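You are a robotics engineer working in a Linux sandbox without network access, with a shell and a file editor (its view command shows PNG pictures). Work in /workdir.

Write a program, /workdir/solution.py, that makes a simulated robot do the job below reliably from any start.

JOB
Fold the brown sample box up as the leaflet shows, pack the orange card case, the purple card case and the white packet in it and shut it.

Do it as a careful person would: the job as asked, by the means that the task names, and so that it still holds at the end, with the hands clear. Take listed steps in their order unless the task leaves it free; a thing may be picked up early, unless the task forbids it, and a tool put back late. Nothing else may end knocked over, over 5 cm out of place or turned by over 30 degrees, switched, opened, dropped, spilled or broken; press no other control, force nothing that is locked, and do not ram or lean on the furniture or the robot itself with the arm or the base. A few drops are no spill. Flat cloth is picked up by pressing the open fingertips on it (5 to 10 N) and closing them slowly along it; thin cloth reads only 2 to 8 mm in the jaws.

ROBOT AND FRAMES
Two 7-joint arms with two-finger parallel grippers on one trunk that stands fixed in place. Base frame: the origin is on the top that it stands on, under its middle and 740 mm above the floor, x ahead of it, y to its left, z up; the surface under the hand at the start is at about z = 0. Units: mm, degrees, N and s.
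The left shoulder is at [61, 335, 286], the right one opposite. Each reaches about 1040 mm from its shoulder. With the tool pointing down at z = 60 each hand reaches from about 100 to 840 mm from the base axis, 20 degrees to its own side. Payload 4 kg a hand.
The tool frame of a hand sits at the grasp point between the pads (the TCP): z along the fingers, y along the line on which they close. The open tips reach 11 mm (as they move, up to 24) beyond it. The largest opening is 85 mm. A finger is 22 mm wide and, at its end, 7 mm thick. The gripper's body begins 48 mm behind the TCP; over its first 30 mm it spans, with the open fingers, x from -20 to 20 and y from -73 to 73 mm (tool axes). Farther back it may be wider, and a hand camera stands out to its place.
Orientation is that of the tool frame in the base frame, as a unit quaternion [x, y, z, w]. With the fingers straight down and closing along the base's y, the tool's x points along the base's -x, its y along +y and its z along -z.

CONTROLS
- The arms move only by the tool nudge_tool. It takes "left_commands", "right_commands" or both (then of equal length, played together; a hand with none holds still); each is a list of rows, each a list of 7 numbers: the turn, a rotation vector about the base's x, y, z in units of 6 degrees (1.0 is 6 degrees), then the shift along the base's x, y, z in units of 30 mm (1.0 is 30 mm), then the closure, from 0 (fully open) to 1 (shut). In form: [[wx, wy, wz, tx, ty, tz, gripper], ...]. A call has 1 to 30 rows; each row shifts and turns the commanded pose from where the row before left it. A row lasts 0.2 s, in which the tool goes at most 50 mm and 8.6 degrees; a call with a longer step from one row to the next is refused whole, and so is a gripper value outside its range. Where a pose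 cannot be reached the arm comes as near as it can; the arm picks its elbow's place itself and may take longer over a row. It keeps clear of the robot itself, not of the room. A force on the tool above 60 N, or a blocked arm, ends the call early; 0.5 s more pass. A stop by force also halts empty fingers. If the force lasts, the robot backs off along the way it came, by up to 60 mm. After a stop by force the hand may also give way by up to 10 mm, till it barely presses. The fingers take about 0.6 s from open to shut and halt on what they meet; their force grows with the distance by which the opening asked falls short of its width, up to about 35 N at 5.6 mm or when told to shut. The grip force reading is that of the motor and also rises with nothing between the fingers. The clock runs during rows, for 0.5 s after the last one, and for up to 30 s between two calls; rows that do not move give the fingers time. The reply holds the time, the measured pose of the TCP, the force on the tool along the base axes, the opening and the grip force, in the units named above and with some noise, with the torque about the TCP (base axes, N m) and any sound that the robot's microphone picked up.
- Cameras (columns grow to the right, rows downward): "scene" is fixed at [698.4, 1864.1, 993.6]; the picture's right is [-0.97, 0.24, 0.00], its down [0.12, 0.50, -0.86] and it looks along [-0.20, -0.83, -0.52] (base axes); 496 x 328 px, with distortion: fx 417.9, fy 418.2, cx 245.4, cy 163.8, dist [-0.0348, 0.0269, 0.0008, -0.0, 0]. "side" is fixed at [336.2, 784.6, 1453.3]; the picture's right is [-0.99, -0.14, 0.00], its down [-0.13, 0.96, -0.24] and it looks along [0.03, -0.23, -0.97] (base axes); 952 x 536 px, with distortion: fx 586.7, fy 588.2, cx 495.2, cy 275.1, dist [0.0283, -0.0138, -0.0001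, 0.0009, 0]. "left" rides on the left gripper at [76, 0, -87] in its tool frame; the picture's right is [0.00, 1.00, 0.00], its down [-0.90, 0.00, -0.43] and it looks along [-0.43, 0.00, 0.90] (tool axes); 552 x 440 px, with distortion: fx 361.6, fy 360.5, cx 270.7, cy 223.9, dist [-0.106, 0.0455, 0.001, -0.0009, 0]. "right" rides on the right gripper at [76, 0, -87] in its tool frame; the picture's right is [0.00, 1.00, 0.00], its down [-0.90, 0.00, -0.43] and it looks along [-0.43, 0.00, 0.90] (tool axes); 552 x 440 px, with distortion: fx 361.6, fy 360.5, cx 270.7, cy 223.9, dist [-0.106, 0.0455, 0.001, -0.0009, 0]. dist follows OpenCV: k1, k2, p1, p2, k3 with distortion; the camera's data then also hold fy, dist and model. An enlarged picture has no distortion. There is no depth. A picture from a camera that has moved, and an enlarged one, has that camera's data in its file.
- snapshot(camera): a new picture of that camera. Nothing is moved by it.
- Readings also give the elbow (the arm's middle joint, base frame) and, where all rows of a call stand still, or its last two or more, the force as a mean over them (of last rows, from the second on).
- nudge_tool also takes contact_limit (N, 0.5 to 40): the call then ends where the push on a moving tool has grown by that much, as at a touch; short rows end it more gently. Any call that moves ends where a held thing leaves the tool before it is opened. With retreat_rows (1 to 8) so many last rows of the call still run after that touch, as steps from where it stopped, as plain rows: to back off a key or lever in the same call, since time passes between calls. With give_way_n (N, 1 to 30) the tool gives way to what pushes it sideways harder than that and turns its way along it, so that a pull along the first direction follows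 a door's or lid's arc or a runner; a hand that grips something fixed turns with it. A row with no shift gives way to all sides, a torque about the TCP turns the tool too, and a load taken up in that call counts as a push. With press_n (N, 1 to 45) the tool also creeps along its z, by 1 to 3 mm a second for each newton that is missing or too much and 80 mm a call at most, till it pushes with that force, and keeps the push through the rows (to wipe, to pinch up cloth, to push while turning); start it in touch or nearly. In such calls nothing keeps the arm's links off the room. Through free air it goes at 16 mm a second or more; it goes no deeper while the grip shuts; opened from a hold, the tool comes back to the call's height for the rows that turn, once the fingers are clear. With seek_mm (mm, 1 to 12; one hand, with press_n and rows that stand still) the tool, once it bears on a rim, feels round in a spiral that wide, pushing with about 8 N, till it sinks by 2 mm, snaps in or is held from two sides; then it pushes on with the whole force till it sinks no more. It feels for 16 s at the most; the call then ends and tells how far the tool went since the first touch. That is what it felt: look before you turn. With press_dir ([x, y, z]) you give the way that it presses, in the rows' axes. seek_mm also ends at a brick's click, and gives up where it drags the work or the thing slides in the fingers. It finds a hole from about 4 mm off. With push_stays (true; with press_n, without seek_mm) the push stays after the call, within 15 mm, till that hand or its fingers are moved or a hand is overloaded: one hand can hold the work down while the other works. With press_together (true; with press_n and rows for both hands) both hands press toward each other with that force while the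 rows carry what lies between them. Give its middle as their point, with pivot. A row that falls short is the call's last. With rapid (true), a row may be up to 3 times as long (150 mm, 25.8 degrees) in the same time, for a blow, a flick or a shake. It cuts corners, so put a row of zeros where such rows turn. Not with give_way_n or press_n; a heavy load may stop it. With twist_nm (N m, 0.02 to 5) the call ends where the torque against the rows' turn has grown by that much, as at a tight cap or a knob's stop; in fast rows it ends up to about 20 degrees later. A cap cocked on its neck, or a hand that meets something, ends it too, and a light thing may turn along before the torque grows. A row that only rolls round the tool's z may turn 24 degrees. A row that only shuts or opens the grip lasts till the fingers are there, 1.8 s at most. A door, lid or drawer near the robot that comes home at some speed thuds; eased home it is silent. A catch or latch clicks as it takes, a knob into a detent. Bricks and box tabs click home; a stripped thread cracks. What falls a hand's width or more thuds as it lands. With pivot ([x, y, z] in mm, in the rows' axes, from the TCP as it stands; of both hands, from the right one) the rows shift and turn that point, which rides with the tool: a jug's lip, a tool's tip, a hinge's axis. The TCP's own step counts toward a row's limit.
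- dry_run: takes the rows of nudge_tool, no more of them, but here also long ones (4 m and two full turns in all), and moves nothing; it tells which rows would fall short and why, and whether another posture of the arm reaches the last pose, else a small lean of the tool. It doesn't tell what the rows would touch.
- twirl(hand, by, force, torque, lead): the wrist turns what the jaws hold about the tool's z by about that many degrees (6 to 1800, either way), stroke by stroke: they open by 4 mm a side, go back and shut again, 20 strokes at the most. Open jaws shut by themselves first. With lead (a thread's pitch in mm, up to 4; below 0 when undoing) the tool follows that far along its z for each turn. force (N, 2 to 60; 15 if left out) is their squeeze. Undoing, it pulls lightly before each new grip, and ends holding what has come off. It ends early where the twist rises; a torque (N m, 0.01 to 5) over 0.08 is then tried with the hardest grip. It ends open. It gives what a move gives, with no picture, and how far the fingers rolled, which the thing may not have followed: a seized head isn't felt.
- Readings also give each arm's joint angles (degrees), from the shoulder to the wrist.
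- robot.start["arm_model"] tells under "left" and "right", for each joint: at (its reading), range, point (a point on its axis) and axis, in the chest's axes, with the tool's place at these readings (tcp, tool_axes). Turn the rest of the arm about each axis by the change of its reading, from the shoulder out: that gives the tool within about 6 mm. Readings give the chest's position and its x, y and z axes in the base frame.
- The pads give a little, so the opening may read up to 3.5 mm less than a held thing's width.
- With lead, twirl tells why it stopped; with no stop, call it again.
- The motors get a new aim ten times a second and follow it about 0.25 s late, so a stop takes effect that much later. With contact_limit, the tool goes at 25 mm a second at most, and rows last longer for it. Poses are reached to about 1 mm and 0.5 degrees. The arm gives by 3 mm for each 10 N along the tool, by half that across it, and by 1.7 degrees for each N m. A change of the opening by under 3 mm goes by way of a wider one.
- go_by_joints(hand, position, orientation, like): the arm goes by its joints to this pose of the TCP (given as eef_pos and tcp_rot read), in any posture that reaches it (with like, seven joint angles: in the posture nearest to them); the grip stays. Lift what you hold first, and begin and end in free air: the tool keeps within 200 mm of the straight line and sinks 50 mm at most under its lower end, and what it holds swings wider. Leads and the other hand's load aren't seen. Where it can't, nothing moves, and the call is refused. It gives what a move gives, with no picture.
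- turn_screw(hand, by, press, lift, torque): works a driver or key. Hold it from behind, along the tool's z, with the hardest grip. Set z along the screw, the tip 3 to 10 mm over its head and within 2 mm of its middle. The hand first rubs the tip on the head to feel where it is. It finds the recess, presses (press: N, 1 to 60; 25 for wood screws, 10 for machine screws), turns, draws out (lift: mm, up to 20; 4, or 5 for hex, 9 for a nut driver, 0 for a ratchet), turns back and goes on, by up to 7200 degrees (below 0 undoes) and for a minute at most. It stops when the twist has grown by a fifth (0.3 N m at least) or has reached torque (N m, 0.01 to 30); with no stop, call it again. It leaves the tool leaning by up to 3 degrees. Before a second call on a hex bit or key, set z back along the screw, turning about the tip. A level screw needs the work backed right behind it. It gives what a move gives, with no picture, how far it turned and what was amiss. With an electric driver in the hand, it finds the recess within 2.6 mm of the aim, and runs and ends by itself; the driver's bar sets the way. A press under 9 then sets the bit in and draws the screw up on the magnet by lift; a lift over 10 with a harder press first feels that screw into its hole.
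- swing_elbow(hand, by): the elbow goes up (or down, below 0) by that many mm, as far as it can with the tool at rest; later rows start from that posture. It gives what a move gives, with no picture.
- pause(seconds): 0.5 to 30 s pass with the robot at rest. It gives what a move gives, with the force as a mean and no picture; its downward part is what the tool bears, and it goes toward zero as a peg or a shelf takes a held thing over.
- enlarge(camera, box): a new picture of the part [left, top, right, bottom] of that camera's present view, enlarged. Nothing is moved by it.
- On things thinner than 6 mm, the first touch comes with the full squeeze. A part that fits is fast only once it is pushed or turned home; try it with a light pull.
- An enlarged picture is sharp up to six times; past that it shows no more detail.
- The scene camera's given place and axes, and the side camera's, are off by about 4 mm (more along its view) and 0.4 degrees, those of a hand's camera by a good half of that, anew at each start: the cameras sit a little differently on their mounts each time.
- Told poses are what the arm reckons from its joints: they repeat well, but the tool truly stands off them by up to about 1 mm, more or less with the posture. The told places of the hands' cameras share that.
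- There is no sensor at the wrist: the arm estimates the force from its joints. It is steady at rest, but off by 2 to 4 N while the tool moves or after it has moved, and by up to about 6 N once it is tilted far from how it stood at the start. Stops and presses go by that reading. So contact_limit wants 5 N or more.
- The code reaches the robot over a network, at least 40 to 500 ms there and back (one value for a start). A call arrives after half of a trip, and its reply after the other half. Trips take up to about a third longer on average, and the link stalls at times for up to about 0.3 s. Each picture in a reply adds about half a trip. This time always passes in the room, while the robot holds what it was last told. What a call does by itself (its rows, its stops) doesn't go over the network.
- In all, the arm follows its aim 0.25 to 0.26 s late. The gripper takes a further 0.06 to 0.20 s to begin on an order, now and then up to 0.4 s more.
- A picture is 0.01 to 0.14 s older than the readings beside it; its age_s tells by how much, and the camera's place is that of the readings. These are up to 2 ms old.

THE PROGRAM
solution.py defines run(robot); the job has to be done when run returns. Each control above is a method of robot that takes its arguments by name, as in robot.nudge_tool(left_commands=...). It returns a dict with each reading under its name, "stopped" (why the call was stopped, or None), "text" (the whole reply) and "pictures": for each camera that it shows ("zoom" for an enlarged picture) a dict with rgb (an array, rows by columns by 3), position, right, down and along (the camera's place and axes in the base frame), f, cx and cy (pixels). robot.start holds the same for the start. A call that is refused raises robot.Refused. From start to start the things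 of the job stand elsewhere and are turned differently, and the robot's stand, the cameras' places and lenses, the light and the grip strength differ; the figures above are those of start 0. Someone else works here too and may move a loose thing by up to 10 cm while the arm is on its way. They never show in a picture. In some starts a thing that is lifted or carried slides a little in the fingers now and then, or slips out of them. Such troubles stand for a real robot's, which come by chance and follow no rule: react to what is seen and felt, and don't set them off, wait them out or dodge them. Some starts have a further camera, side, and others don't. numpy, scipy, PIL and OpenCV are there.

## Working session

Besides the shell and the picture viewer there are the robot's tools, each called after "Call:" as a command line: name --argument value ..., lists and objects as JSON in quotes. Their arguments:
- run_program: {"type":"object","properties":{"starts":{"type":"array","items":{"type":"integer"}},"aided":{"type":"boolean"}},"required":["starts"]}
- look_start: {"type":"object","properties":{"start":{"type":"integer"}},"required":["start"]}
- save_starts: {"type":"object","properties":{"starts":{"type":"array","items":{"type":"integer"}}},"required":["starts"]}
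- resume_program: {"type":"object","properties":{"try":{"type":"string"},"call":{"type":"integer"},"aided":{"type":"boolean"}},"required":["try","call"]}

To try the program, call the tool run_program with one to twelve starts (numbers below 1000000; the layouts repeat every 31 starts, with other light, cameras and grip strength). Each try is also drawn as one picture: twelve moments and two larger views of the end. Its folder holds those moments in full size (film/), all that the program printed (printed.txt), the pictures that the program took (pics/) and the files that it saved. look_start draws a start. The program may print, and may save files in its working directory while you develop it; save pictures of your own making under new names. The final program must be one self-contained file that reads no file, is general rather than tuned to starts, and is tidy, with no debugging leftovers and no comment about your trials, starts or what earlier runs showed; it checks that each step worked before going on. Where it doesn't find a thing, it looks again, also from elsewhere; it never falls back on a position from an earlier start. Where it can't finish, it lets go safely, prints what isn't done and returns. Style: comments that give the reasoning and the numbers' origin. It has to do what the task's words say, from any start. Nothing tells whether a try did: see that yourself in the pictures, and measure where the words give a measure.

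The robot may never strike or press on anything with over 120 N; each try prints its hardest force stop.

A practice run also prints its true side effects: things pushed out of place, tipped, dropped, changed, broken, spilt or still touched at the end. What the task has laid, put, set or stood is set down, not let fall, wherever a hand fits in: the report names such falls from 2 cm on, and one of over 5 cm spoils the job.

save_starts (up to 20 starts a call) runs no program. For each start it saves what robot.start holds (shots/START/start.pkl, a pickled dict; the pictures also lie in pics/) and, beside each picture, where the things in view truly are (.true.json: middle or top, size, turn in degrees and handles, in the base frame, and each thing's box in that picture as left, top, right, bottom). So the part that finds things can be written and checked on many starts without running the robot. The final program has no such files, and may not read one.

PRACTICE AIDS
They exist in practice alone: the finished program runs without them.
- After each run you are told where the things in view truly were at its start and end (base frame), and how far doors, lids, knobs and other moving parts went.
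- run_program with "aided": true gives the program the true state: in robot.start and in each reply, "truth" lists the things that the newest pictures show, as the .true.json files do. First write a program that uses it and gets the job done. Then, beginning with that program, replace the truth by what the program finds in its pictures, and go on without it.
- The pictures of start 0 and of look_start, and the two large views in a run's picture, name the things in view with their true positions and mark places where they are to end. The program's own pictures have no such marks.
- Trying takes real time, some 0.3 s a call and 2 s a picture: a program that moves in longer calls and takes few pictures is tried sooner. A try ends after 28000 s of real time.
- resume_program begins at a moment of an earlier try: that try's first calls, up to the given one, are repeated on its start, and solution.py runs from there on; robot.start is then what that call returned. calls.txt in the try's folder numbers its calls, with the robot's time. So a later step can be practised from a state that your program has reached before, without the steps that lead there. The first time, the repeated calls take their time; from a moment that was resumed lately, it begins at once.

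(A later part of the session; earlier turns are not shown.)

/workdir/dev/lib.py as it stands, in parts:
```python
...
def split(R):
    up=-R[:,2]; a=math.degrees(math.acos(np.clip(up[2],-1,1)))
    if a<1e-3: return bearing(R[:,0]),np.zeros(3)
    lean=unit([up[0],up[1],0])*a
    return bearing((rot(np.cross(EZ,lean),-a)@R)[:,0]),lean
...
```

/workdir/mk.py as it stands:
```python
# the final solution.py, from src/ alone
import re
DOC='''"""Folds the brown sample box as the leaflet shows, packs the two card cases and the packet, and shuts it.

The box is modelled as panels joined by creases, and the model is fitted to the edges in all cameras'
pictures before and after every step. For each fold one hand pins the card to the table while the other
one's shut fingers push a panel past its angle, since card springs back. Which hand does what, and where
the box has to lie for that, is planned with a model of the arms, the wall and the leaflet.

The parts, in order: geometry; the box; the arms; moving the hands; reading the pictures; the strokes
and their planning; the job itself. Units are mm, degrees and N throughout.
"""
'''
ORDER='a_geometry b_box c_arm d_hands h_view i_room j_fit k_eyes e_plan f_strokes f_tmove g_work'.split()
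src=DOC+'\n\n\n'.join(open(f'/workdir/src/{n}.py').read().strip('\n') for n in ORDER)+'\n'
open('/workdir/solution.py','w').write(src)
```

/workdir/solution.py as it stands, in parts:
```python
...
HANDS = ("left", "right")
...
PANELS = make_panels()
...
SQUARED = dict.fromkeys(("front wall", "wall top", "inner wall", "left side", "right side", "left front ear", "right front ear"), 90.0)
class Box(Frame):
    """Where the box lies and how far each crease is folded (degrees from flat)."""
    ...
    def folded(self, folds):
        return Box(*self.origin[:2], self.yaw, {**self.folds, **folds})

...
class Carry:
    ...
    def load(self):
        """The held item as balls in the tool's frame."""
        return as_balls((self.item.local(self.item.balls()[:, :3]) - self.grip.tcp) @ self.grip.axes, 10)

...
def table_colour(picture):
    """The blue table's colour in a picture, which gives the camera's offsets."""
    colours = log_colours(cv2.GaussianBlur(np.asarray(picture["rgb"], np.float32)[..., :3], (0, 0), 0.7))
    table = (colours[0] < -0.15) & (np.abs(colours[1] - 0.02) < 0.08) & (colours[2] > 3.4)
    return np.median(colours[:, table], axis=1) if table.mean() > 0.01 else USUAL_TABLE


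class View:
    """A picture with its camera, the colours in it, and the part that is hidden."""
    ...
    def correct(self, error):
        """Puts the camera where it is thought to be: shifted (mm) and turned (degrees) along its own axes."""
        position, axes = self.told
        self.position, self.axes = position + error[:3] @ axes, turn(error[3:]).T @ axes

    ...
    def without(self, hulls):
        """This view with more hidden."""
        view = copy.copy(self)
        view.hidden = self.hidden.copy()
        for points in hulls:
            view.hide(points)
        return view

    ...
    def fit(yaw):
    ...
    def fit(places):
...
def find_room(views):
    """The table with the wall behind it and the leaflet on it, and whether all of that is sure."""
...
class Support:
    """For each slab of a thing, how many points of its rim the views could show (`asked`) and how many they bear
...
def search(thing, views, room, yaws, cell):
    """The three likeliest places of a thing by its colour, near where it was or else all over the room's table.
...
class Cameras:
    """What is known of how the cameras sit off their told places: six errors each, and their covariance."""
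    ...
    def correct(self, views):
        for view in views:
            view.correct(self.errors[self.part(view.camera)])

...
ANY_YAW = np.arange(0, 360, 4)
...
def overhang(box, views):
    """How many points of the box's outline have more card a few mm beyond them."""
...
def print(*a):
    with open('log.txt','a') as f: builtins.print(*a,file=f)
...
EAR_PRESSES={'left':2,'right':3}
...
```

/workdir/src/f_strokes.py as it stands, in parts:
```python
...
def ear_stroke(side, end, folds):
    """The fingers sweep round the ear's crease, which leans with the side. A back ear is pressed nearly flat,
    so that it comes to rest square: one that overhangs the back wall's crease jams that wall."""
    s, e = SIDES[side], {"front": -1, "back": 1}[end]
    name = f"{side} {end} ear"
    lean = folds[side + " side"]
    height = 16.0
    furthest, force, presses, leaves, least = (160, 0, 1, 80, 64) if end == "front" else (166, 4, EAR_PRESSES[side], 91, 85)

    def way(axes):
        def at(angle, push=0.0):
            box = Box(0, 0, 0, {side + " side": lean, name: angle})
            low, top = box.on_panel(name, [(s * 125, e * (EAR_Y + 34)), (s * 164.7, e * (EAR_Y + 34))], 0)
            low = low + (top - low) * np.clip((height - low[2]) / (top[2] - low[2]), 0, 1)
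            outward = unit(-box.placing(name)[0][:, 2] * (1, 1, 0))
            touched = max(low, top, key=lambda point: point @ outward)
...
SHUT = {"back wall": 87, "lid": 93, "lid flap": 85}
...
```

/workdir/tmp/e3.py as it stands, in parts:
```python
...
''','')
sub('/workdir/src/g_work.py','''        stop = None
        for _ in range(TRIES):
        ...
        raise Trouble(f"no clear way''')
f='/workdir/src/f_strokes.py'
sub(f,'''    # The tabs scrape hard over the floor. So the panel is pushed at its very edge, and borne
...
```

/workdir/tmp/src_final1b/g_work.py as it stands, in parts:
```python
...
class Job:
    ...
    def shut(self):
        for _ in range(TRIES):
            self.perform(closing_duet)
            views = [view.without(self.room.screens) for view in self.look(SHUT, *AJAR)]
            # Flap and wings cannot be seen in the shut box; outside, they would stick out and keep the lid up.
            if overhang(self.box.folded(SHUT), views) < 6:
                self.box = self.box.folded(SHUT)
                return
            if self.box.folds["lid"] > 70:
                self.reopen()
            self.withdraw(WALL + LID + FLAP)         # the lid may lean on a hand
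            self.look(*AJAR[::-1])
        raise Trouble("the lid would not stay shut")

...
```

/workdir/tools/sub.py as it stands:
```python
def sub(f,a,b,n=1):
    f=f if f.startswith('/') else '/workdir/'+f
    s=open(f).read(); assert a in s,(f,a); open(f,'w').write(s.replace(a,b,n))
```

```bash
cd /workdir && ls runs | tail -30; ls runs/102_start317/pics | tail -12; ls runs/102_start317; cat runs/102_start317/pics/709_right.json | head -c 900; echo; sed -n 1,140p src/b_box.py
```

```text
099_start141
099_start144
100_start113
101_start155
101_start158
101_start160
101_start163
101_start166
101_start169
101_start170
101_start173
101_start176
101_start179
101_start182
101_start185
102_start311
102_start312
102_start314
102_start316
102_start317
102_start319
102_start320
102_start322
102_start329
102_start330
102_start335
102_start339
103_start317
104_start317
105_start113
695_left.json
695_left.png
696_zoom.json
696_zoom.png
708_zoom.json
708_zoom.png
709_right.json
709_right.png
710_left.json
710_left.png
711_zoom.json
711_zoom.png
calls.txt
film
film.png
pics
printed.txt
solution.py
{"position": [486.3, -303.9, 208.2], "right": [-0.9086, -0.4174, -0.0047], "down": [-0.3789, 0.8198, 0.4294], "along": [-0.1754, 0.3919, -0.9031], "f": 361.6, "cx": 270.7, "cy": 223.9, "fy": 360.5, "dist": [-0.106, 0.0455, 0.001, -0.0009, 0], "model": "radial", "age_s": 0.03}

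# ---------------------------------------------------------------- the box

# The box's own frame: origin on the table under the middle of the floor, x along its
# width, y toward the lid. All sizes are measured on pictures of the flat blank.
CARD = 3.0                       # thickness; the creases lie in its middle
HALF_X, HALF_Y = 121.5, 71.5     # floor, to its creases
WALL = 45.0                      # height of the walls
EAR_Y = 68.0                     # where the ears hinge on the sides
TOP, INNER = 7.0, 42.0           # wall top and inner wall, without the tabs
LID_X, LID = 117.0, 133.0        # half width and depth of the lid
FLAP = 37.0                      # lid flap and lid wings
FRONT_CREASE = -HALF_Y - WALL
LID_CREASE = HALF_Y + WALL
FLAP_CREASE = LID_CREASE + LID
SIDES = {"left": -1, "right": 1}


def both_halves(half):
    return half + [(-x, y) for x, y in reversed(half)]


def make_panels():
    """name: (panel it hangs on, point of the crease, direction away from the crease, outline)"""
    panels = {
        "floor": (None, (0, HALF_Y), -Y, both_halves([(122.5, -71.5), (122.5, 71.5)])),
        "front wall": ("floor", (0, -HALF_Y), -Y, both_halves([(122.5, -71.5), (122.5, -117)])),
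        "wall top": ("front wall", (0, FRONT_CREASE), -Y, both_halves([(118.7, -116.5), (118.3, -123.5)])),
        "inner wall": ("wall top", (0, FRONT_CREASE - TOP), -Y, both_halves(
            [(118.3, -123.5), (116, -166), (84.6, -166), (82.7, -169), (52, -169), (49.6, -166)])),
        "back wall": ("floor", (0, HALF_Y), Y, both_halves([(122, 71.5), (122, 117.5)])),
        "lid": ("back wall", (0, LID_CREASE), Y, both_halves([(117.6, 116.5), (117.6, 250.5)])),
        "lid flap": ("lid", (0, FLAP_CREASE), Y, both_halves([(112, 249.5), (100.5, 286.7)])),
    }
    for side, s in SIDES.items():
        def mirrored(outline):
            return [(s * x, y) for x, y in outline]
        panels[side + " side"] = ("floor", (s * HALF_X, 0), s * X, mirrored(
            [(121.5, -68.8), (166.5, -68.8), (166.5, 68.8), (121.5, 68.8)]))
        panels[side + " front ear"] = (side + " side", (0, -EAR_Y), -Y, mirrored(
            [(124.8, -68), (164.7, -68), (164.7, -107), (155, -126.3), (124.8, -126.3)]))
        panels[side + " back ear"] = (side + " side", (0, EAR_Y), Y, mirrored(
            [(124.8, 68), (164.7, 68), (164.7, 101.2), (154.8, 121), (124.8, 121)]))
        panels[side + " lid wing"] = ("lid", (s * LID_X, 0), s * X, mirrored(
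            [(117, 123.6), (124.8, 125.1), (132.1, 130), (139.7, 138.4), (147.1, 150.3),
             (154.2, 164.3), (154.2, 229), (117, 243.5)]))
    return panels


PANELS = make_panels()


def hangs_on(name, crease):
    """Whether a panel moves with that panel's crease."""
    return name is not None and (name == crease or hangs_on(PANELS[name][0], crease))


HANGS_ON = np.array([[hangs_on(name, crease) for crease in PANELS] for name in PANELS])
# Once the inner wall is rolled in, it holds all of these square.
SQUARED = dict.fromkeys(("front wall", "wall top", "inner wall", "left side", "right side", "left front ear", "right front ear"), 90.0)


class Box(Frame):
    """Where the box lies and how far each crease is folded (degrees from flat)."""

    name = "brown sample box"

    def __init__(self, x, y, yaw, folds=None):
        super().__init__(x, y, yaw)
        self.folds = {**dict.fromkeys(PANELS, 0.0), **(folds or {})}

    def at(self, x, y, yaw):
        return Box(x, y, yaw, self.folds)

    def folded(self, folds):
        return Box(*self.origin[:2], self.yaw, {**self.folds, **folds})

    def rolled(self):
        return self.folds["front wall"] > 80 and self.folds["wall top"] + self.folds["inner wall"] > 155

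    def pinned(self, y):
        """The box as it stands while it is pinned to the table there: behind the floor, that tips the tray up."""
        if y < HALF_Y:
            return self
        lid = self.folds["lid"] * (y < LID_CREASE)
        bend = self.folds["back wall"] + self.folds["lid"] - lid
        return self.folded({"floor": bend, "back wall": bend, "lid": lid})

    def bears(self, point):
        """Whether a panel that lies flat is under this point."""
        return any(outline[:, 2].max() < 2 * CARD and cv2.pointPolygonTest(outline[:, :2].astype(np.float32), tuple(point[:2]), False) > 0
                   for outline in map(self.outline, PANELS))

    def placing(self, name):
        """Rotation and shift that take a panel from the flat blank to its place."""
        parent, crease, away, _ = PANELS[name]
        axes, origin = self.placing(parent) if parent else (self.axes, self.origin)
        fold = turn(self.folds[name] * np.cross(away, Z))
        hinge = np.array([*crease, CARD / 2])
        return axes @ fold, origin + axes @ (hinge - fold @ hinge)

    def placings(self):
        return tuple(map(np.array, zip(*map(self.placing, PANELS))))

    def stepped(self, step):
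        """The box with its numbers changed: x, y, yaw and the folds."""
        return Box(*(self.origin[:2] + step[:2]), self.yaw + step[2], {name: self.folds[name] + more for name, more in zip(PANELS, step[3:])})

    def motions(self, points, panels):
        """How points on these panels move with each of the box's numbers."""
        axes, origins = self.placings
        hinges = origins + dot(axes, np.array([[(*panel[1], CARD / 2)] for panel in PANELS.values()]))
        creases = dot(axes, np.array([[np.cross(panel[2], Z)] for panel in PANELS.values()]))
        folding = np.radians(np.cross(creases, points[:, None] - hinges)) * HANGS_ON[panels, :, None]
        return np.concatenate([super().motions(points, panels), folding], axis=1)

    def on_panel(self, name, flat, depth=CARD / 2):
        """Where points of the flat blank now are; depth 0 is the box's outer face."""
        axes, origin = self.placing(name)
        flat = np.asarray(flat, float)
        return origin + np.concatenate([flat, np.full((*flat.shape[:-1], 1), depth)], axis=-1) @ axes.T

    def outline(self, name, depth=CARD / 2):
        return self.on_panel(name, PANELS[name][3], depth)

    def cloud(self):
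        """Points all over the card, to keep the hands off it."""
        return self.point(folded_points(tuple(self.folds.items())))


@functools.lru_cache(maxsize=500)
def folded_points(folds):
    box = Box(0, 0, 0, dict(folds))
    return np.vstack([box.on_panel(name, cover(panel[3])) for name, panel in PANELS.items()])


def cover(outline, spacing=24.0):
    """Points on the rim and the face of an outline, at most `spacing` apart."""
    corners = np.array(outline, float)
```

```bash
cd /workdir && python3 - <<'P'
import sys; sys.path.insert(0,'tools')
from sub import sub
sub('src/f_strokes.py','''(166, 4, EAR_PRESSES[side], 91, 85)''','''(166, 4, 3, 92, 85)''')
sub('src/f_strokes.py','''    """The fingers sweep round the ear's crease, which leans with the side. A back ear is pressed nearly flat,
    so that it comes to rest square: one that overhangs the back wall's crease jams that wall."""''',
'''    """The fingers sweep round the ear's crease, which leans with the side. A back ear is pressed nearly flat
    three times, as each press leaves a little more set: one that rests short of square overhangs the back
    wall's crease and jams that wall."""''')
P
python3 mk.py; cat > tmp/w2.py <<'P'
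import sys,json,glob,os,pickle
sys.path.insert(0,'/workdir')
from solution import *
from PIL import Image
def pic(f):
    p=json.load(open(f[:-4]+'.json')); p['rgb']=np.array(Image.open(f).convert('RGB')); return p
def one(R):
    fs=sorted(glob.glob(R+'/pics/*.png'),key=lambda f:int(os.path.basename(f).split('_')[0]))
    whole={os.path.basename(f)[4:-4]:pic(f) for f in fs if os.path.basename(f).startswith('000')}
    tables={c:table_colour(p) for c,p in whole.items()}
    last=fs[-len(whole):]
    V=[]
    for f in last:
        p=pic(f); c=os.path.basename(f).split('_')[1][:-4]
        if c=='zoom': c=min((k for k in whole if k not in HANDS),key=lambda k:np.linalg.norm(np.array(whole[k]['position'])-p['position']))
        V.append(View(c,p,tables[c]))
    cams=Cameras(whole)
    room,_=find_room([View(c,whole[c],tables[c]) for c in whole if c not in HANDS])
    cams.correct(V); V=[v.without(room.screens) for v in V]
    B=Box(0,0,0,{**SQUARED,'left back ear':89,'right back ear':89}).folded(SHUT)
    best=None
    for place in search(B,V,room,ANY_YAW,6):
        t,s,c=cams.fit(place,np.array([15,15,3]+[1. for k in PANELS]),V)
        S=Support(t,V)
        if best is None or S.merit>best[0]: best=S.merit,t,c
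    m,t,c=best; c.correct(V)
    pickle.dump((t.origin,t.yaw,V),open('tmp/end_'+os.path.basename(R)+'.pkl','wb'))
    return R,round(m),t.origin.round(),round(t.yaw),round(overhang(t.folded(SHUT),V),1)
if __name__=='__main__':
    import multiprocessing as mp
    with mp.Pool(os.cpu_count()) as P:
        for r in P.imap(one,sorted(glob.glob('runs/10[12]_*'))): print(*r,flush=True)
P
nproc; grep -n "^SHUT\|^AJAR" -A2 solution.py; time OMP_NUM_THREADS=1 timeout 200 python3 tmp/w2.py
```

```text
2
1756:SHUT = {"back wall": 87, "lid": 93, "lid flap": 85}
1757-# How else the shutting may end: the flap outside the front wall or on top of it, or the lid sprung open.
1758:AJAR = [dict(zip(SHUT, angles)) for angles in ((86, 84, 25), (84, 73, 30), (88, 79, 88), (18, 33, 54), (50, 50, 40))]
1759-
1760-
runs/101_start155 3 [338. 342.   0.] 143 12.3
runs/101_start158 0 [ 342. -894.    0.] 0 0.0
runs/101_start160 -2 [ 471. -280.    0.] 31 11.6
runs/101_start163 -12 [ 458. -211.    0.] 63 0.0
runs/101_start166 4 [ 445. -211.    0.] 240 10.1
runs/101_start169 1 [ 389. -257.    0.] 174 7.4
runs/101_start170 8 [350. 338.   0.] 144 4.9
runs/101_start173 27 [ 512. -228.    0.] 31 0.8
runs/101_start176 -14 [ 481. -261.    0.] 225 1.6
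runs/101_start179 -7 [ 397. -113.    0.] 87 9.7
runs/101_start182 28 [338. 342.   0.] 143 8.2
runs/101_start185 19 [ 395. -115.    0.] 87 0.0
runs/102_start311 29 [336. 345.   0.] 323 11.0
runs/102_start312 0 [ 150. -468.    0.] 0 0.0
runs/102_start314 28 [ 474. -278.    0.] 31 9.8
runs/102_start316 4 [337. 339.   0.] 305 0.5
runs/102_start317 29 [ 405. -216.    0.] 251 8.4
runs/102_start319 -25 [ 446. -209.    0.] 240 0.7
runs/102_start320 -27 [ 448. -206.    0.] 60 0.0
runs/102_start322 6 [ 355. -149.    0.] 77 10.7
runs/102_start329 18 [340. 344.   0.] 143 7.3
runs/102_start330 22 [310. 283.   0.] 117 9.9
runs/102_start335 -8 [342. 342.   0.] 143 17.4
runs/102_start339 33 [338. 337.   0.] 304 4.9
real	0m37.836s
user	0m58.434s
sys	0m6.764s
```

```bash
cd /workdir && sed -i "s/'right back ear':89})/'right back ear':89,'left lid wing':88,'right lid wing':88})/" tmp/w2.py && time OMP_NUM_THREADS=1 timeout 200 python3 tmp/w2.py; grep -n "^def corners_of" -A4 solution.py; grep -n "class Frame" -A25 solution.py
```

```text
runs/101_start155 32 [337. 343.   0.] 143 0.0
runs/101_start158 51 [228.   7.   0.] 53 0.0
runs/101_start160 35 [ 472. -279.    0.] 31 1.5
runs/101_start163 33 [ 458. -211.    0.] 63 1.4
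runs/101_start166 66 [ 447. -207.    0.] 240 0.0
runs/101_start169 60 [ 390. -257.    0.] 174 0.0
runs/101_start170 42 [352. 337.   0.] 144 0.0
runs/101_start173 89 [ 511. -228.    0.] 32 0.0
runs/101_start176 16 [ 481. -262.    0.] 225 0.0
runs/101_start179 52 [ 397. -115.    0.] 88 1.1
runs/101_start182 61 [338. 343.   0.] 323 0.0
runs/101_start185 70 [ 395. -115.    0.] 87 0.0
runs/102_start311 80 [338. 343.   0.] 323 0.0
runs/102_start312 59 [337. 337.   0.] 124 0.0
runs/102_start314 66 [ 472. -279.    0.] 31 0.0
runs/102_start316 44 [339. 339.   0.] 125 0.5
runs/102_start317 33 [ 405. -215.    0.] 251 22.5
runs/102_start319 10 [ 446. -209.    0.] 240 0.0
runs/102_start320 36 [ 449. -206.    0.] 240 0.0
runs/102_start322 70 [ 356. -147.    0.] 77 0.2
runs/102_start329 62 [340. 345.   0.] 143 0.0
runs/102_start330 76 [311. 280.   0.] 117 0.1
runs/102_start335 18 [339. 345.   0.] 143 0.0
runs/102_start339 68 [337. 339.   0.] 305 0.0
83:def corners_of(xs, ys, zs):
84-    return np.array(list(itertools.product(xs, ys, zs)), float)
85-
86-
87-def grid(xs, ys):
98:class Frame:
99-    """The place and turn of a thing that lies level."""
100-
101-    def __init__(self, x, y, yaw, z=0.0):
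102-        self.origin = np.array([x, y, z], float)
103-        self.yaw = yaw
104-        self.axes = np.array([[cos(yaw), -sin(yaw), 0], [sin(yaw), cos(yaw), 0], Z])
105-
106-    def point(self, local):
107-        return self.origin + np.asarray(local, float) @ self.axes.T
108-
109-    def local(self, point):
110-        return (np.asarray(point, float) - self.origin) @ self.axes
111-
112-    def motions(self, points, _):
113-        """How points of the thing move with its x, y and yaw."""
114-        return np.stack(np.broadcast_arrays(X, Y, np.radians(np.cross(Z, points - self.origin))), axis=1)
115-
116-
117-def moved(before, after, lever=150.0):
118-    """How far a thing has moved, at a point that far from its middle."""
119-    return np.linalg.norm(after.origin - before.origin) + lever * math.radians(abs(wrap(after.yaw - before.yaw)))
120-
121-
122-# ---------------------------------------------------------------- the box
123-
real	0m36.593s
user	0m58.603s
sys	0m7.011s
```

```bash
cd /workdir && python3 - <<'P'
import sys; sys.path.insert(0,'tools')
from sub import sub
sub('src/g_work.py','''            if overhang(self.box.folded(SHUT), views) < 6:
                self.box = self.box.folded(SHUT)
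                return''','''            shut = self.box.folded({**SHUT, "left lid wing": 88, "right lid wing": 88})
            if overhang(shut, views) < 6:
                self.box = shut
                return''')
P
python3 mk.py; python3 -m py_compile solution.py; diff tmp/solution_final1.py solution.py; grep -n "^SHUT" -B3 -A125 solution.py
```

```text
1509,1510c1509,1511
<     """The fingers sweep round the ear's crease, which leans with the side. A back ear is pressed nearly flat,
<     so that it comes to rest square: one that overhangs the back wall's crease jams that wall."""
---
>     """The fingers sweep round the ear's crease, which leans with the side. A back ear is pressed nearly flat
>     three times, as each press leaves a little more set: one that rests short of square overhangs the back
>     wall's crease and jams that wall."""
1515c1516
<     furthest, force, leaves, least = (160, 0, 80, 64) if end == "front" else (166, 4, 90, 83)
---
>     furthest, force, presses, leaves, least = (160, 0, 1, 80, 64) if end == "front" else (166, 4, 3, 92, 85)
1529,1530c1530,1533
<         path += [at(angle, force * (angle > 120)) for angle in np.arange(furthest, first, -10)[::-1]] + [at(furthest, force)] * 2
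<         path += [at(angle) for angle in (*range(furthest - 25, 80, -25), 65)]
---
>         for start in [first] + [90] * (presses - 1):
>             path += [at(angle, force * (angle > 120)) for angle in np.arange(furthest, start, -10)[::-1]] + [at(furthest, force)] * 2
>             path += [at(angle) for angle in range(furthest - 25, 80, -25)]
>         path.append(at(65))
2398,2399c2401,2403
<             if overhang(self.box.folded(SHUT), views) < 6:
<                 self.box = self.box.folded(SHUT)
---
>             shut = self.box.folded({**SHUT, "left lid wing": 88, "right lid wing": 88})
>             if overhang(shut, views) < 6:
>                 self.box = shut
1753-         + [functools.partial(ear_stroke, side, "front") for side in SIDES] + [front_wall_stroke, roll_stroke]
1754-         + [functools.partial(ear_stroke, side, "back") for side in SIDES] + [back_wall_stroke]
1755-         + [functools.partial(wing_stroke, side) for side in SIDES] + [flap_stroke])
1756:SHUT = {"back wall": 87, "lid": 93, "lid flap": 85}
1757-# How else the shutting may end: the flap outside the front wall or on top of it, or the lid sprung open.
1758-AJAR = [dict(zip(SHUT, angles)) for angles in ((86, 84, 25), (84, 73, 30), (88, 79, 88), (18, 33, 54), (50, 50, 40))]
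1759-
1760-
1761-# ---------------------------------------------------------------- where to put things
1762-
1763-ROOMY = 12.0                     # a stroke with this score leaves enough margin for the arms' sway
1764-ENOUGH = 7.0                     # with this score it is still done where the box lies
1765-BLANK_MIDDLE = np.array([0.0, 60.0, 0.0])
1766-
1767-
1768-@functools.cache
1769-def tipped_tools(leans):
1770-    """Tools that close along a frame's x and lean in the plane of their pads."""
1771-    return [(downward(camera, lean * Y), 0.3 * abs(lean)) for camera in (90, -90) for lean in leans]
1772-
1773-
1774-def best_grip(hand, grips, frames, room, gap):
1775-    """Of grips (pose in a thing's frame, awkwardness), the roomiest for a thing that takes all
1776-    these frames in turn. Returns its score and the grip."""
1777-    tcp, axes, awkward = (np.array(values) for values in zip(*[(grip.tcp, grip.axes, awkward) for grip, awkward in grips]))
1778-    tcp = np.stack([frame.point(tcp) for frame in frames], axis=1)
1779-    axes = np.stack([frame.axes @ axes for frame in frames], axis=1)
1780-    free = np.minimum(arm_posture(hand, tcp.reshape(-1, 3), axes.reshape(-1, 3, 3))[2].reshape(len(grips), -1).min(axis=1), AMPLE)
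1781-    kept = free > 0
1782-    if not kept.any():
1783-        return free.max(), None
1784-    free[kept] = np.minimum(free[kept], room.gaps(arm_shape(hand, tcp[kept], axes[kept], gap)[0]).reshape(kept.sum(), -1).min(axis=1))
1785-    scores = rating(free, awkward)
1786-    return scores.max(), grips[scores.argmax()][0]
1787-
1788-
1789-def wall_grips(box):
1790-    """The pads on a standing side, low enough to hold it and with the knuckles above it."""
1791-    return [(Pose.of_tip(np.array([s * HALF_X, y, 16.0]), axes), awkward + 0.03 * abs(y))
1792-            for side, s in SIDES.items() if box.folds[side + " side"] > 40
1793-            for y in (-30, 0, 30) for axes, awkward in tipped_tools((0, -18, 18, -32, 32))]
1794-
1795-
1796-@functools.cache
1797-def dragging_grips():
1798-    """The shut fingertips on the floor. They grip the card better than the table does (0.6 against
1799-    0.42), so that the flat blank follows them, though it does not turn with them."""
1800-    return [(pressing_pose(np.array([x, y, CARD]), downward(camera, lean)), 0.3 * np.linalg.norm(lean) + 0.03 * abs(y))
1801-            for x in (-80, 0, 80) for y in (0, 180) for camera in range(0, 360, 90) for lean in LEANS[:1] + LEANS[9:17]]
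1802-
1803-
1804-def item_grips(item, leans, across=0, offsets=(0,)):
1805-    """The pads low on an item's sides (`across` 0) or ends (1), off their middle by these shares of their length."""
1806-    tools = [(turn(90 * across * Z) @ axes, awkward) for axes, awkward in tipped_tools(leans)]
1807-    return [(Pose.of_tip(offset * item.size * (Y, X)[across] + (5 + tip_extent(axes, Z)) * Z, axes, item.size[across]), awkward + 40 * abs(offset))
1808-            for axes, awkward in tools for offset in offsets]
1809-
1810-
1811-def packing_choices(item, box, taken):
1812-    """An item's possible places in the box, and its grips. The cases lie left and right, with room
1813-    for the knuckles toward the sides. The packet goes between them, so it is held by its ends."""
1814-    if item.name == "white packet":
1815-        spots, grips = [(0, 6)], item_grips(item, (0, -15, 15), 1)
1816-    else:
1817-        spots, grips = [(-63, 2), (63, 2)], item_grips(item, (0, -15, 15))
1818-    points = [box.point((*spot, CARD)) for spot in spots]
1819-    return [Item(item.name, *point[:2], box.yaw + half, CARD) for point in points for half in (0, 180)
1820-            if all(np.linalg.norm(other.origin - point) > 40 for other in taken)], grips
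1821-
1822-
1823-def packed(item, box):
1824-    """Whether an item lies on the floor of the folded box, clear of where the wings and the flap come down."""
1825-    corners = box.local(item.point(grid((-0.5, 0.5), (-0.5, 0.5)).reshape(-1, 3) * item.size))
1826-    return box.rolled() and bool(np.all((corners[:, :2] > (-113, -55)) & (corners[:, :2] < (113, 65))))
1827-
1828-
1829-class Packing:
1830-    """Stands for the packing and the shutting among the strokes, since the packed box is not slid.
1831-    The `giver` is the hand on whose side the items lie."""
1832-    name = "packing"
1833-
1834-    def __init__(self, folds, giver):
1835-        self.folds, self.closing, self.giver = folds, closing_duet(folds), giver
1836-
1837-    def share(self, box, room, held=None, least=0.0, enough=math.inf):
1838-        scores = [self.closing.share(box, room, None, least, enough).score]
1839-        for name in list(SIZES)[1:] if scores[0] else []:
1840-            places, grips = packing_choices(Item(name, 0, 0, 0), box, [])
1841-            scores += [best_grip(self.giver, grips, [place], room, FULL_GAP)[0] for place in places[::2]]
1842-        return Share(min(scores))
1843-
1844-
1845-def sliding(box, target, bow, count):
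1846-    """The box's places on its way to the target, turning by the difference of their yaws;
1847-    its middle swings aside by the vector `bow`."""
1848-    start, end = box.point(BLANK_MIDDLE), target.point(BLANK_MIDDLE)
1849-    places = []
1850-    for t in np.linspace(0, 1, count + 1):
1851-        yaw = box.yaw + wrap(target.yaw - box.yaw) * t
1852-        middle = start + (end - start) * t + bow * sin(180 * t)
1853-        places.append(box.at(*(middle - BLANK_MIDDLE[1] * level(yaw + 90))[:2], yaw))
1854-    return places
1855-
1856-
1857-class Slide:
1858-    """A hand, its grip on the box, and the way by which it takes the box to a target. `hand` is None
1859-    where there is no way clear of the room and of the `fixed` items."""
1860-
1861-    def __init__(self, box, target, room, fixed=()):
1862-        self.target, self.hand = target, None
1863-        grips = wall_grips(box) or dragging_grips()
1864-        if max(best_grip(hand, grips, [box, target], room, 40)[0] for hand in HANDS) < ENOUGH:
1865-            return
1866-        # Flat card that lies under one of the robot's feet has to come out from there.
1867-        beneath = room.floor_gaps(box.cloud()).min() < 10
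1868-        for self.bow in [0 * X] + [size * level(side) for size in (40, 90) for side in range(0, 360, 45)]:
1869-            self.places = sliding(box, target, self.bow, 10)
1870-            clouds = np.array([place.cloud() for place in self.places])
1871-            clear = room.floor_gaps(clouds, beneath).min(axis=1)
1872-            inside = -outside(np.array([place.point(BLANK_MIDDLE) for place in self.places]), room.table)
1873-            if (np.all(clear >= min(clear[0] - 5, 20)) and inside.min() > min(inside[0] - 1, 100)
1874-                    and not any(map(self.sweeps, fixed))):
1875-                score, self.grip, hand = max(((*best_grip(hand, grips, self.places, room, 40), hand) for hand in HANDS), key=lambda plan: plan[0])
1876-                self.hand = hand if score > ENOUGH else None
1877-                return
1878-
1879-    def sweeps(self, item):
1880-        return in_the_way(item, self.places, 10) or in_the_way(item, [self.target], 40)
1881-
```

Call:
run_program --starts '[348,354,357,358,363,364,367,369,371,372,373,386]'

```text
start 348: the program ran to its end; ended at 702 s after 504 calls; force stops 0; side effects: none; picture: runs/106_start348/film.png
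truly, at the start (base frame, mm): brown sample box middle [259.0, -411.0, 2.0], turned -54.0 degrees; orange card case middle [107.0, -51.0, 9.0], turned -44.0 degrees; brown sample box inside top [261.0, -410.0, 3.0], turned -54.0 degrees; purple card case middle [166.0, -138.0, 9.0], turned -13.0 degrees; white packet middle [299.0, 54.0, 10.0], turned -118.0 degrees; brown sample box right side middle [344.0, -528.0, 2.0], turned to 0.0 degrees (shut 90.0, open 0.0); brown sample box right front ear middle [266.0, -584.0, 2.0], turned to -0.0 degrees (shut 90.0, open 0.0); brown sample box right back ear middle [420.0, -472.0, 2.0], turned to 0.0 degrees (shut 90.0, open 0.0); leaflet middle [720.0, -263.0, 133.0], turned -55.0 degrees; brown sample box lid flap middle [476.0, -253.0, 2.0], turned to 0.0 degrees (shut 90.0, open 0.0); brown sample box right lid wing middle [489.0, -410.0, 2.0], turned to 0.0 degrees (shut 90.0, open 0.0); brown sample box left lid wing middle [331.0, -193.0, 2.0], turned to 0.0 degrees (shut 90.0, open 0.0); brown sample box lid middle [408.0, -303.0, 2.0], turned to -0.0 degrees (shut 90.0, open 0.0); brown sample box front wall middle [183.0, -466.0, 2.0], turned to -0.0 degrees (shut 90.0, open 0.0); brown sample box back wall middle [336.0, -356.0, 2.0], turned to -0.0 degrees (shut 90.0, open 0.0); brown sample box wall top middle [162.0, -481.0, 2.0], turned to -0.0 degrees (shut 90.0, open 0.0)
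truly, at the end (base frame, mm): brown sample box middle [357.0, -171.0, 2.0], turned 75.0 degrees; orange card case middle [339.0, -231.0, 12.0], turned -105.0 degrees; brown sample box inside top [355.0, -171.0, 3.0], turned 75.0 degrees; purple card case middle [372.0, -109.0, 12.0], turned 75.0 degrees; white packet middle [351.0, -169.0, 13.0], turned -104.0 degrees; brown sample box wall top middle [423.0, -188.0, 47.0], turned to 87.6 degrees (shut 90.0, open 0.0); brown sample box lid flap middle [415.0, -186.0, 28.0], turned to 86.2 degrees (shut 90.0, open 0.0); brown sample box inner wall middle [419.0, -188.0, 25.0], turned to 91.9 degrees (shut 90.0, open 0.0); brown sample box front wall middle [426.0, -189.0, 24.0], turned to 89.4 degrees (shut 90.0, open 0.0); brown sample box lid middle [350.0, -169.0, 46.0], turned to 92.9 degrees (shut 90.0, open 0.0); brown sample box back wall middle [286.0, -153.0, 24.0], turned to 87.1 degrees (shut 90.0, open 0.0); brown sample box right front ear middle [446.0, -98.0, 24.0], turned to 89.6 degrees (shut 90.0, open 0.0); brown sample box left front ear middle [400.0, -278.0, 24.0], turned to 89.6 degrees (shut 90.0, open 0.0); brown sample box right back ear middle [314.0, -61.0, 24.0], turned to 89.4 degrees (shut 90.0, open 0.0); brown sample box left back ear middle [266.0, -247.0, 24.0], turned to 89.4 degrees (shut 90.0, open 0.0); brown sample box right lid wing middle [382.0, -56.0, 30.0], turned to 87.7 degrees (shut 90.0, open 0.0)
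truly, parts that move: brown sample box right side turns from 90 (shut) to 0 (open) degrees: 0 at the start, 0 to 148.2 on the way, 90 at the end; brown sample box right front ear turns from 90 (shut) to 0 (open) degrees: -0 at the start, -33.6 to 143.8 on the way, 89.6 at the end; brown sample box right back ear turns from 90 (shut) to 0 (open) degrees: 0 at the start, -33.7 to 139.4 on the way, 89.4 at the end; brown sample box lid flap turns from 90 (shut) to 0 (open) degrees: 0 at the start, 0 to 97.6 on the way, 86.2 at the end; brown sample box right lid wing turns from 90 (shut) to 0 (open) degrees: 0 at the start, 0 to 88 on the way, 87.7 at the end; brown sample box left lid wing turns from 90 (shut) to 0 (open) degrees: 0 at the start, 0 to 87.9 on the way, 87.6 at the end; brown sample box lid turns from 90 (shut) to 0 (open) degrees: -0 at the start, -0.2 to 92.9 on the way, 92.9 at the end; brown sample box front wall turns from 90 (shut) to 0 (open) degrees: -0 at the start, -0.1 to 90.6 on the way, 89.4 at the end
The box is folded, packed and shut.

start 354: the program ran to its end; ended at 1249 s after 658 calls; force stops 0; side effects: none; picture: runs/106_start354/film.png
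truly, at the start (base frame, mm): brown sample box middle [274.0, -120.0, 2.0], turned 156.0 degrees; orange card case middle [515.0, -406.0, 9.0], turned 158.0 degrees; brown sample box inside top [273.0, -121.0, 3.0], turned 156.0 degrees; purple card case middle [398.0, -512.0, 9.0], turned 135.0 degrees; white packet middle [194.0, -367.0, 13.0], turned -66.0 degrees; brown sample box left front ear middle [445.0, -91.0, 2.0], turned to 0.0 degrees (shut 90.0, open 0.0); brown sample box left lid wing middle [319.0, -345.0, 2.0], turned to 0.0 degrees (shut 90.0, open 0.0); brown sample box inner wall middle [334.0, 13.0, 2.0], turned to -0.0 degrees (shut 90.0, open 0.0); brown sample box wall top middle [323.0, -10.0, 2.0], turned to -0.0 degrees (shut 90.0, open 0.0); brown sample box left side middle [405.0, -179.0, 2.0], turned to 0.0 degrees (shut 90.0, open 0.0); brown sample box front wall middle [313.0, -34.0, 2.0], turned to -0.0 degrees (shut 90.0, open 0.0); brown sample box left back ear middle [366.0, -264.0, 2.0], turned to 0.0 degrees (shut 90.0, open 0.0)
truly, at the end (base frame, mm): brown sample box middle [437.0, -171.0, 2.0], turned 75.0 degrees; orange card case middle [433.0, -234.0, 12.0], turned 75.0 degrees; brown sample box inside top [435.0, -171.0, 3.0], turned 75.0 degrees; purple card case middle [465.0, -117.0, 12.0], turned 75.0 degrees; white packet middle [428.0, -170.0, 13.0], turned 75.0 degrees; brown sample box lid flap middle [357.0, -150.0, 153.0], turned to 52.9 degrees (shut 90.0, open 0.0); brown sample box lid middle [334.0, -143.0, 78.0], turned to 84.1 degrees (shut 90.0, open 0.0); brown sample box wall top middle [503.0, -189.0, 47.0], turned to 87.1 degrees (shut 90.0, open 0.0); brown sample box left lid wing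 middle [320.0, -259.0, 79.0], turned to 96.2 degrees (shut 90.0, open 0.0); brown sample box right lid wing middle [381.0, -37.0, 79.0], turned to 96.2 degrees (shut 90.0, open 0.0); brown sample box inner wall middle [499.0, -188.0, 25.0], turned to 91.9 degrees (shut 90.0, open 0.0); brown sample box front wall middle [506.0, -190.0, 24.0], turned to 89.4 degrees (shut 90.0, open 0.0); brown sample box left front ear middle [478.0, -279.0, 24.0], turned to 89.6 degrees (shut 90.0, open 0.0); brown sample box right front ear middle [527.0, -100.0, 24.0], turned to 89.6 degrees (shut 90.0, open 0.0); brown sample box back wall middle [347.0, -147.0, 7.0], turned to 13.2 degrees (shut 90.0, open 0.0); brown sample box right back ear middle [397.0, -61.0, 24.0], turned to 90.8 degrees (shut 90.0, open 0.0)
truly, parts that move: brown sample box left front ear turns from 90 (shut) to 0 (open) degrees: 0 at the start, -25.6 to 114.1 on the way, 89.6 at the end; brown sample box left lid wing turns from 90 (shut) to 0 (open) degrees: 0 at the start, 0 to 165.4 on the way, 96.2 at the end; brown sample box inner wall turns from 90 (shut) to 0 (open) degrees: -0 at the start, -0 to 105.5 on the way, 91.9 at the end; brown sample box wall top turns from 90 (shut) to 0 (open) degrees: -0 at the start, -0 to 87.4 on the way, 87.1 at the end; brown sample box left side turns from 90 (shut) to 0 (open) degrees: 0 at the start, 0 to 146.3 on the way, 89.7 at the end; brown sample box front wall turns from 90 (shut) to 0 (open) degrees: -0 at the start, -0 to 90.6 on the way, 89.4 at the end; brown sample box left back ear turns from 90 (shut) to 0 (open) degrees: 0 at the start, -25.6 to 125.3 on the way, 93.9 at the end; brown sample box lid flap turns from 90 (shut) to 0 (open)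 degrees: -0 at the start, -0 to 64.3 on the way, 52.9 at the end
Starting afresh, since the lid would not stay shut.
Not done: shutting it. Reason: the lid would not stay shut

start 357: the program ran to its end; ended at 863 s after 454 calls; force stops 0; side effects: none; picture: runs/106_start357/film.png
truly, at the start (base frame, mm): brown sample box middle [139.0, 144.0, 2.0], turned 128.0 degrees; orange card case middle [284.0, -243.0, 9.0], turned -74.0 degrees; brown sample box inside top [138.0, 143.0, 3.0], turned 128.0 degrees; purple card case middle [246.0, -93.0, 9.0], turned -128.0 degrees; white packet middle [103.0, -167.0, 10.0], turned 76.0 degrees; brown sample box left front ear middle [304.0, 90.0, 2.0], turned to -0.0 degrees (shut 90.0, open 0.0); brown sample box left side middle [228.0, 30.0, 2.0], turned to 0.0 degrees (shut 90.0, open 0.0); brown sample box inner wall middle [254.0, 234.0, 2.0], turned to -0.0 degrees (shut 90.0, open 0.0); brown sample box wall top middle [234.0, 218.0, 2.0], turned to -0.0 degrees (shut 90.0, open 0.0)
truly, at the end (base frame, mm): brown sample box middle [226.0, -20.0, 2.0], turned -132.0 degrees; orange card case middle [269.0, 25.0, 12.0], turned 48.0 degrees; brown sample box inside top [227.0, -21.0, 3.0], turned -132.0 degrees; purple card case middle [186.0, -68.0, 12.0], turned 48.0 degrees; white packet middle [230.0, -24.0, 13.0], turned 48.0 degrees; brown sample box wall top middle [175.0, 27.0, 47.0], turned to 88.5 degrees (shut 90.0, open 0.0); brown sample box back wall middle [279.0, -69.0, 24.0], turned to 87.1 degrees (shut 90.0, open 0.0); brown sample box lid flap middle [181.0, 21.0, 28.0], turned to 85.0 degrees (shut 90.0, open 0.0); brown sample box inner wall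 middle [178.0, 24.0, 25.0], turned to 92.1 degrees (shut 90.0, open 0.0); brown sample box front wall middle [173.0, 29.0, 24.0], turned to 89.4 degrees (shut 90.0, open 0.0); brown sample box lid middle [231.0, -25.0, 46.0], turned to 93.0 degrees (shut 90.0, open 0.0); brown sample box right back ear middle [211.0, -137.0, 24.0], turned to 89.3 degrees (shut 90.0, open 0.0); brown sample box left back ear middle [341.0, 5.0, 24.0], turned to 89.4 degrees (shut 90.0, open 0.0); brown sample box right front ear middle [112.0, -42.0, 24.0], turned to 89.6 degrees (shut 90.0, open 0.0); brown sample box left front ear middle [238.0, 95.0, 24.0], turned to 89.6 degrees (shut 90.0, open 0.0); brown sample box right lid wing middle [150.0, -109.0, 29.0], turned to 87.6 degrees (shut 90.0, open 0.0)
truly, parts that move: brown sample box left front ear turns from 90 (shut) to 0 (open) degrees: -0 at the start, -33.5 to 143.8 on the way, 89.6 at the end; brown sample box left side turns from 90 (shut) to 0 (open) degrees: 0 at the start, 0 to 148.4 on the way, 90.1 at the end; brown sample box inner wall turns from 90 (shut) to 0 (open) degrees: -0 at the start, -0 to 106 on the way, 92.1 at the end; brown sample box wall top turns from 90 (shut) to 0 (open) degrees: -0 at the start, -0 to 88.5 on the way, 88.5 at the end; brown sample box front wall turns from 90 (shut) to 0 (open) degrees: -0 at the start, -0 to 90.6 on the way, 89.4 at the end; brown sample box right side turns from 90 (shut) to 0 (open) degrees: 0 at the start, 0 to 148 on the way, 89.1 at the end; brown sample box right front ear turns from 90 (shut) to 0 (open) degrees: -0 at the start, -33.8 to 142.1 on the way, 89.6 at the end; brown sample box back wall turns from 90 (shut) to 0 (open) degrees: -0 at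 the start, -0.2 to 90.7 on the way, 87.1 at the end
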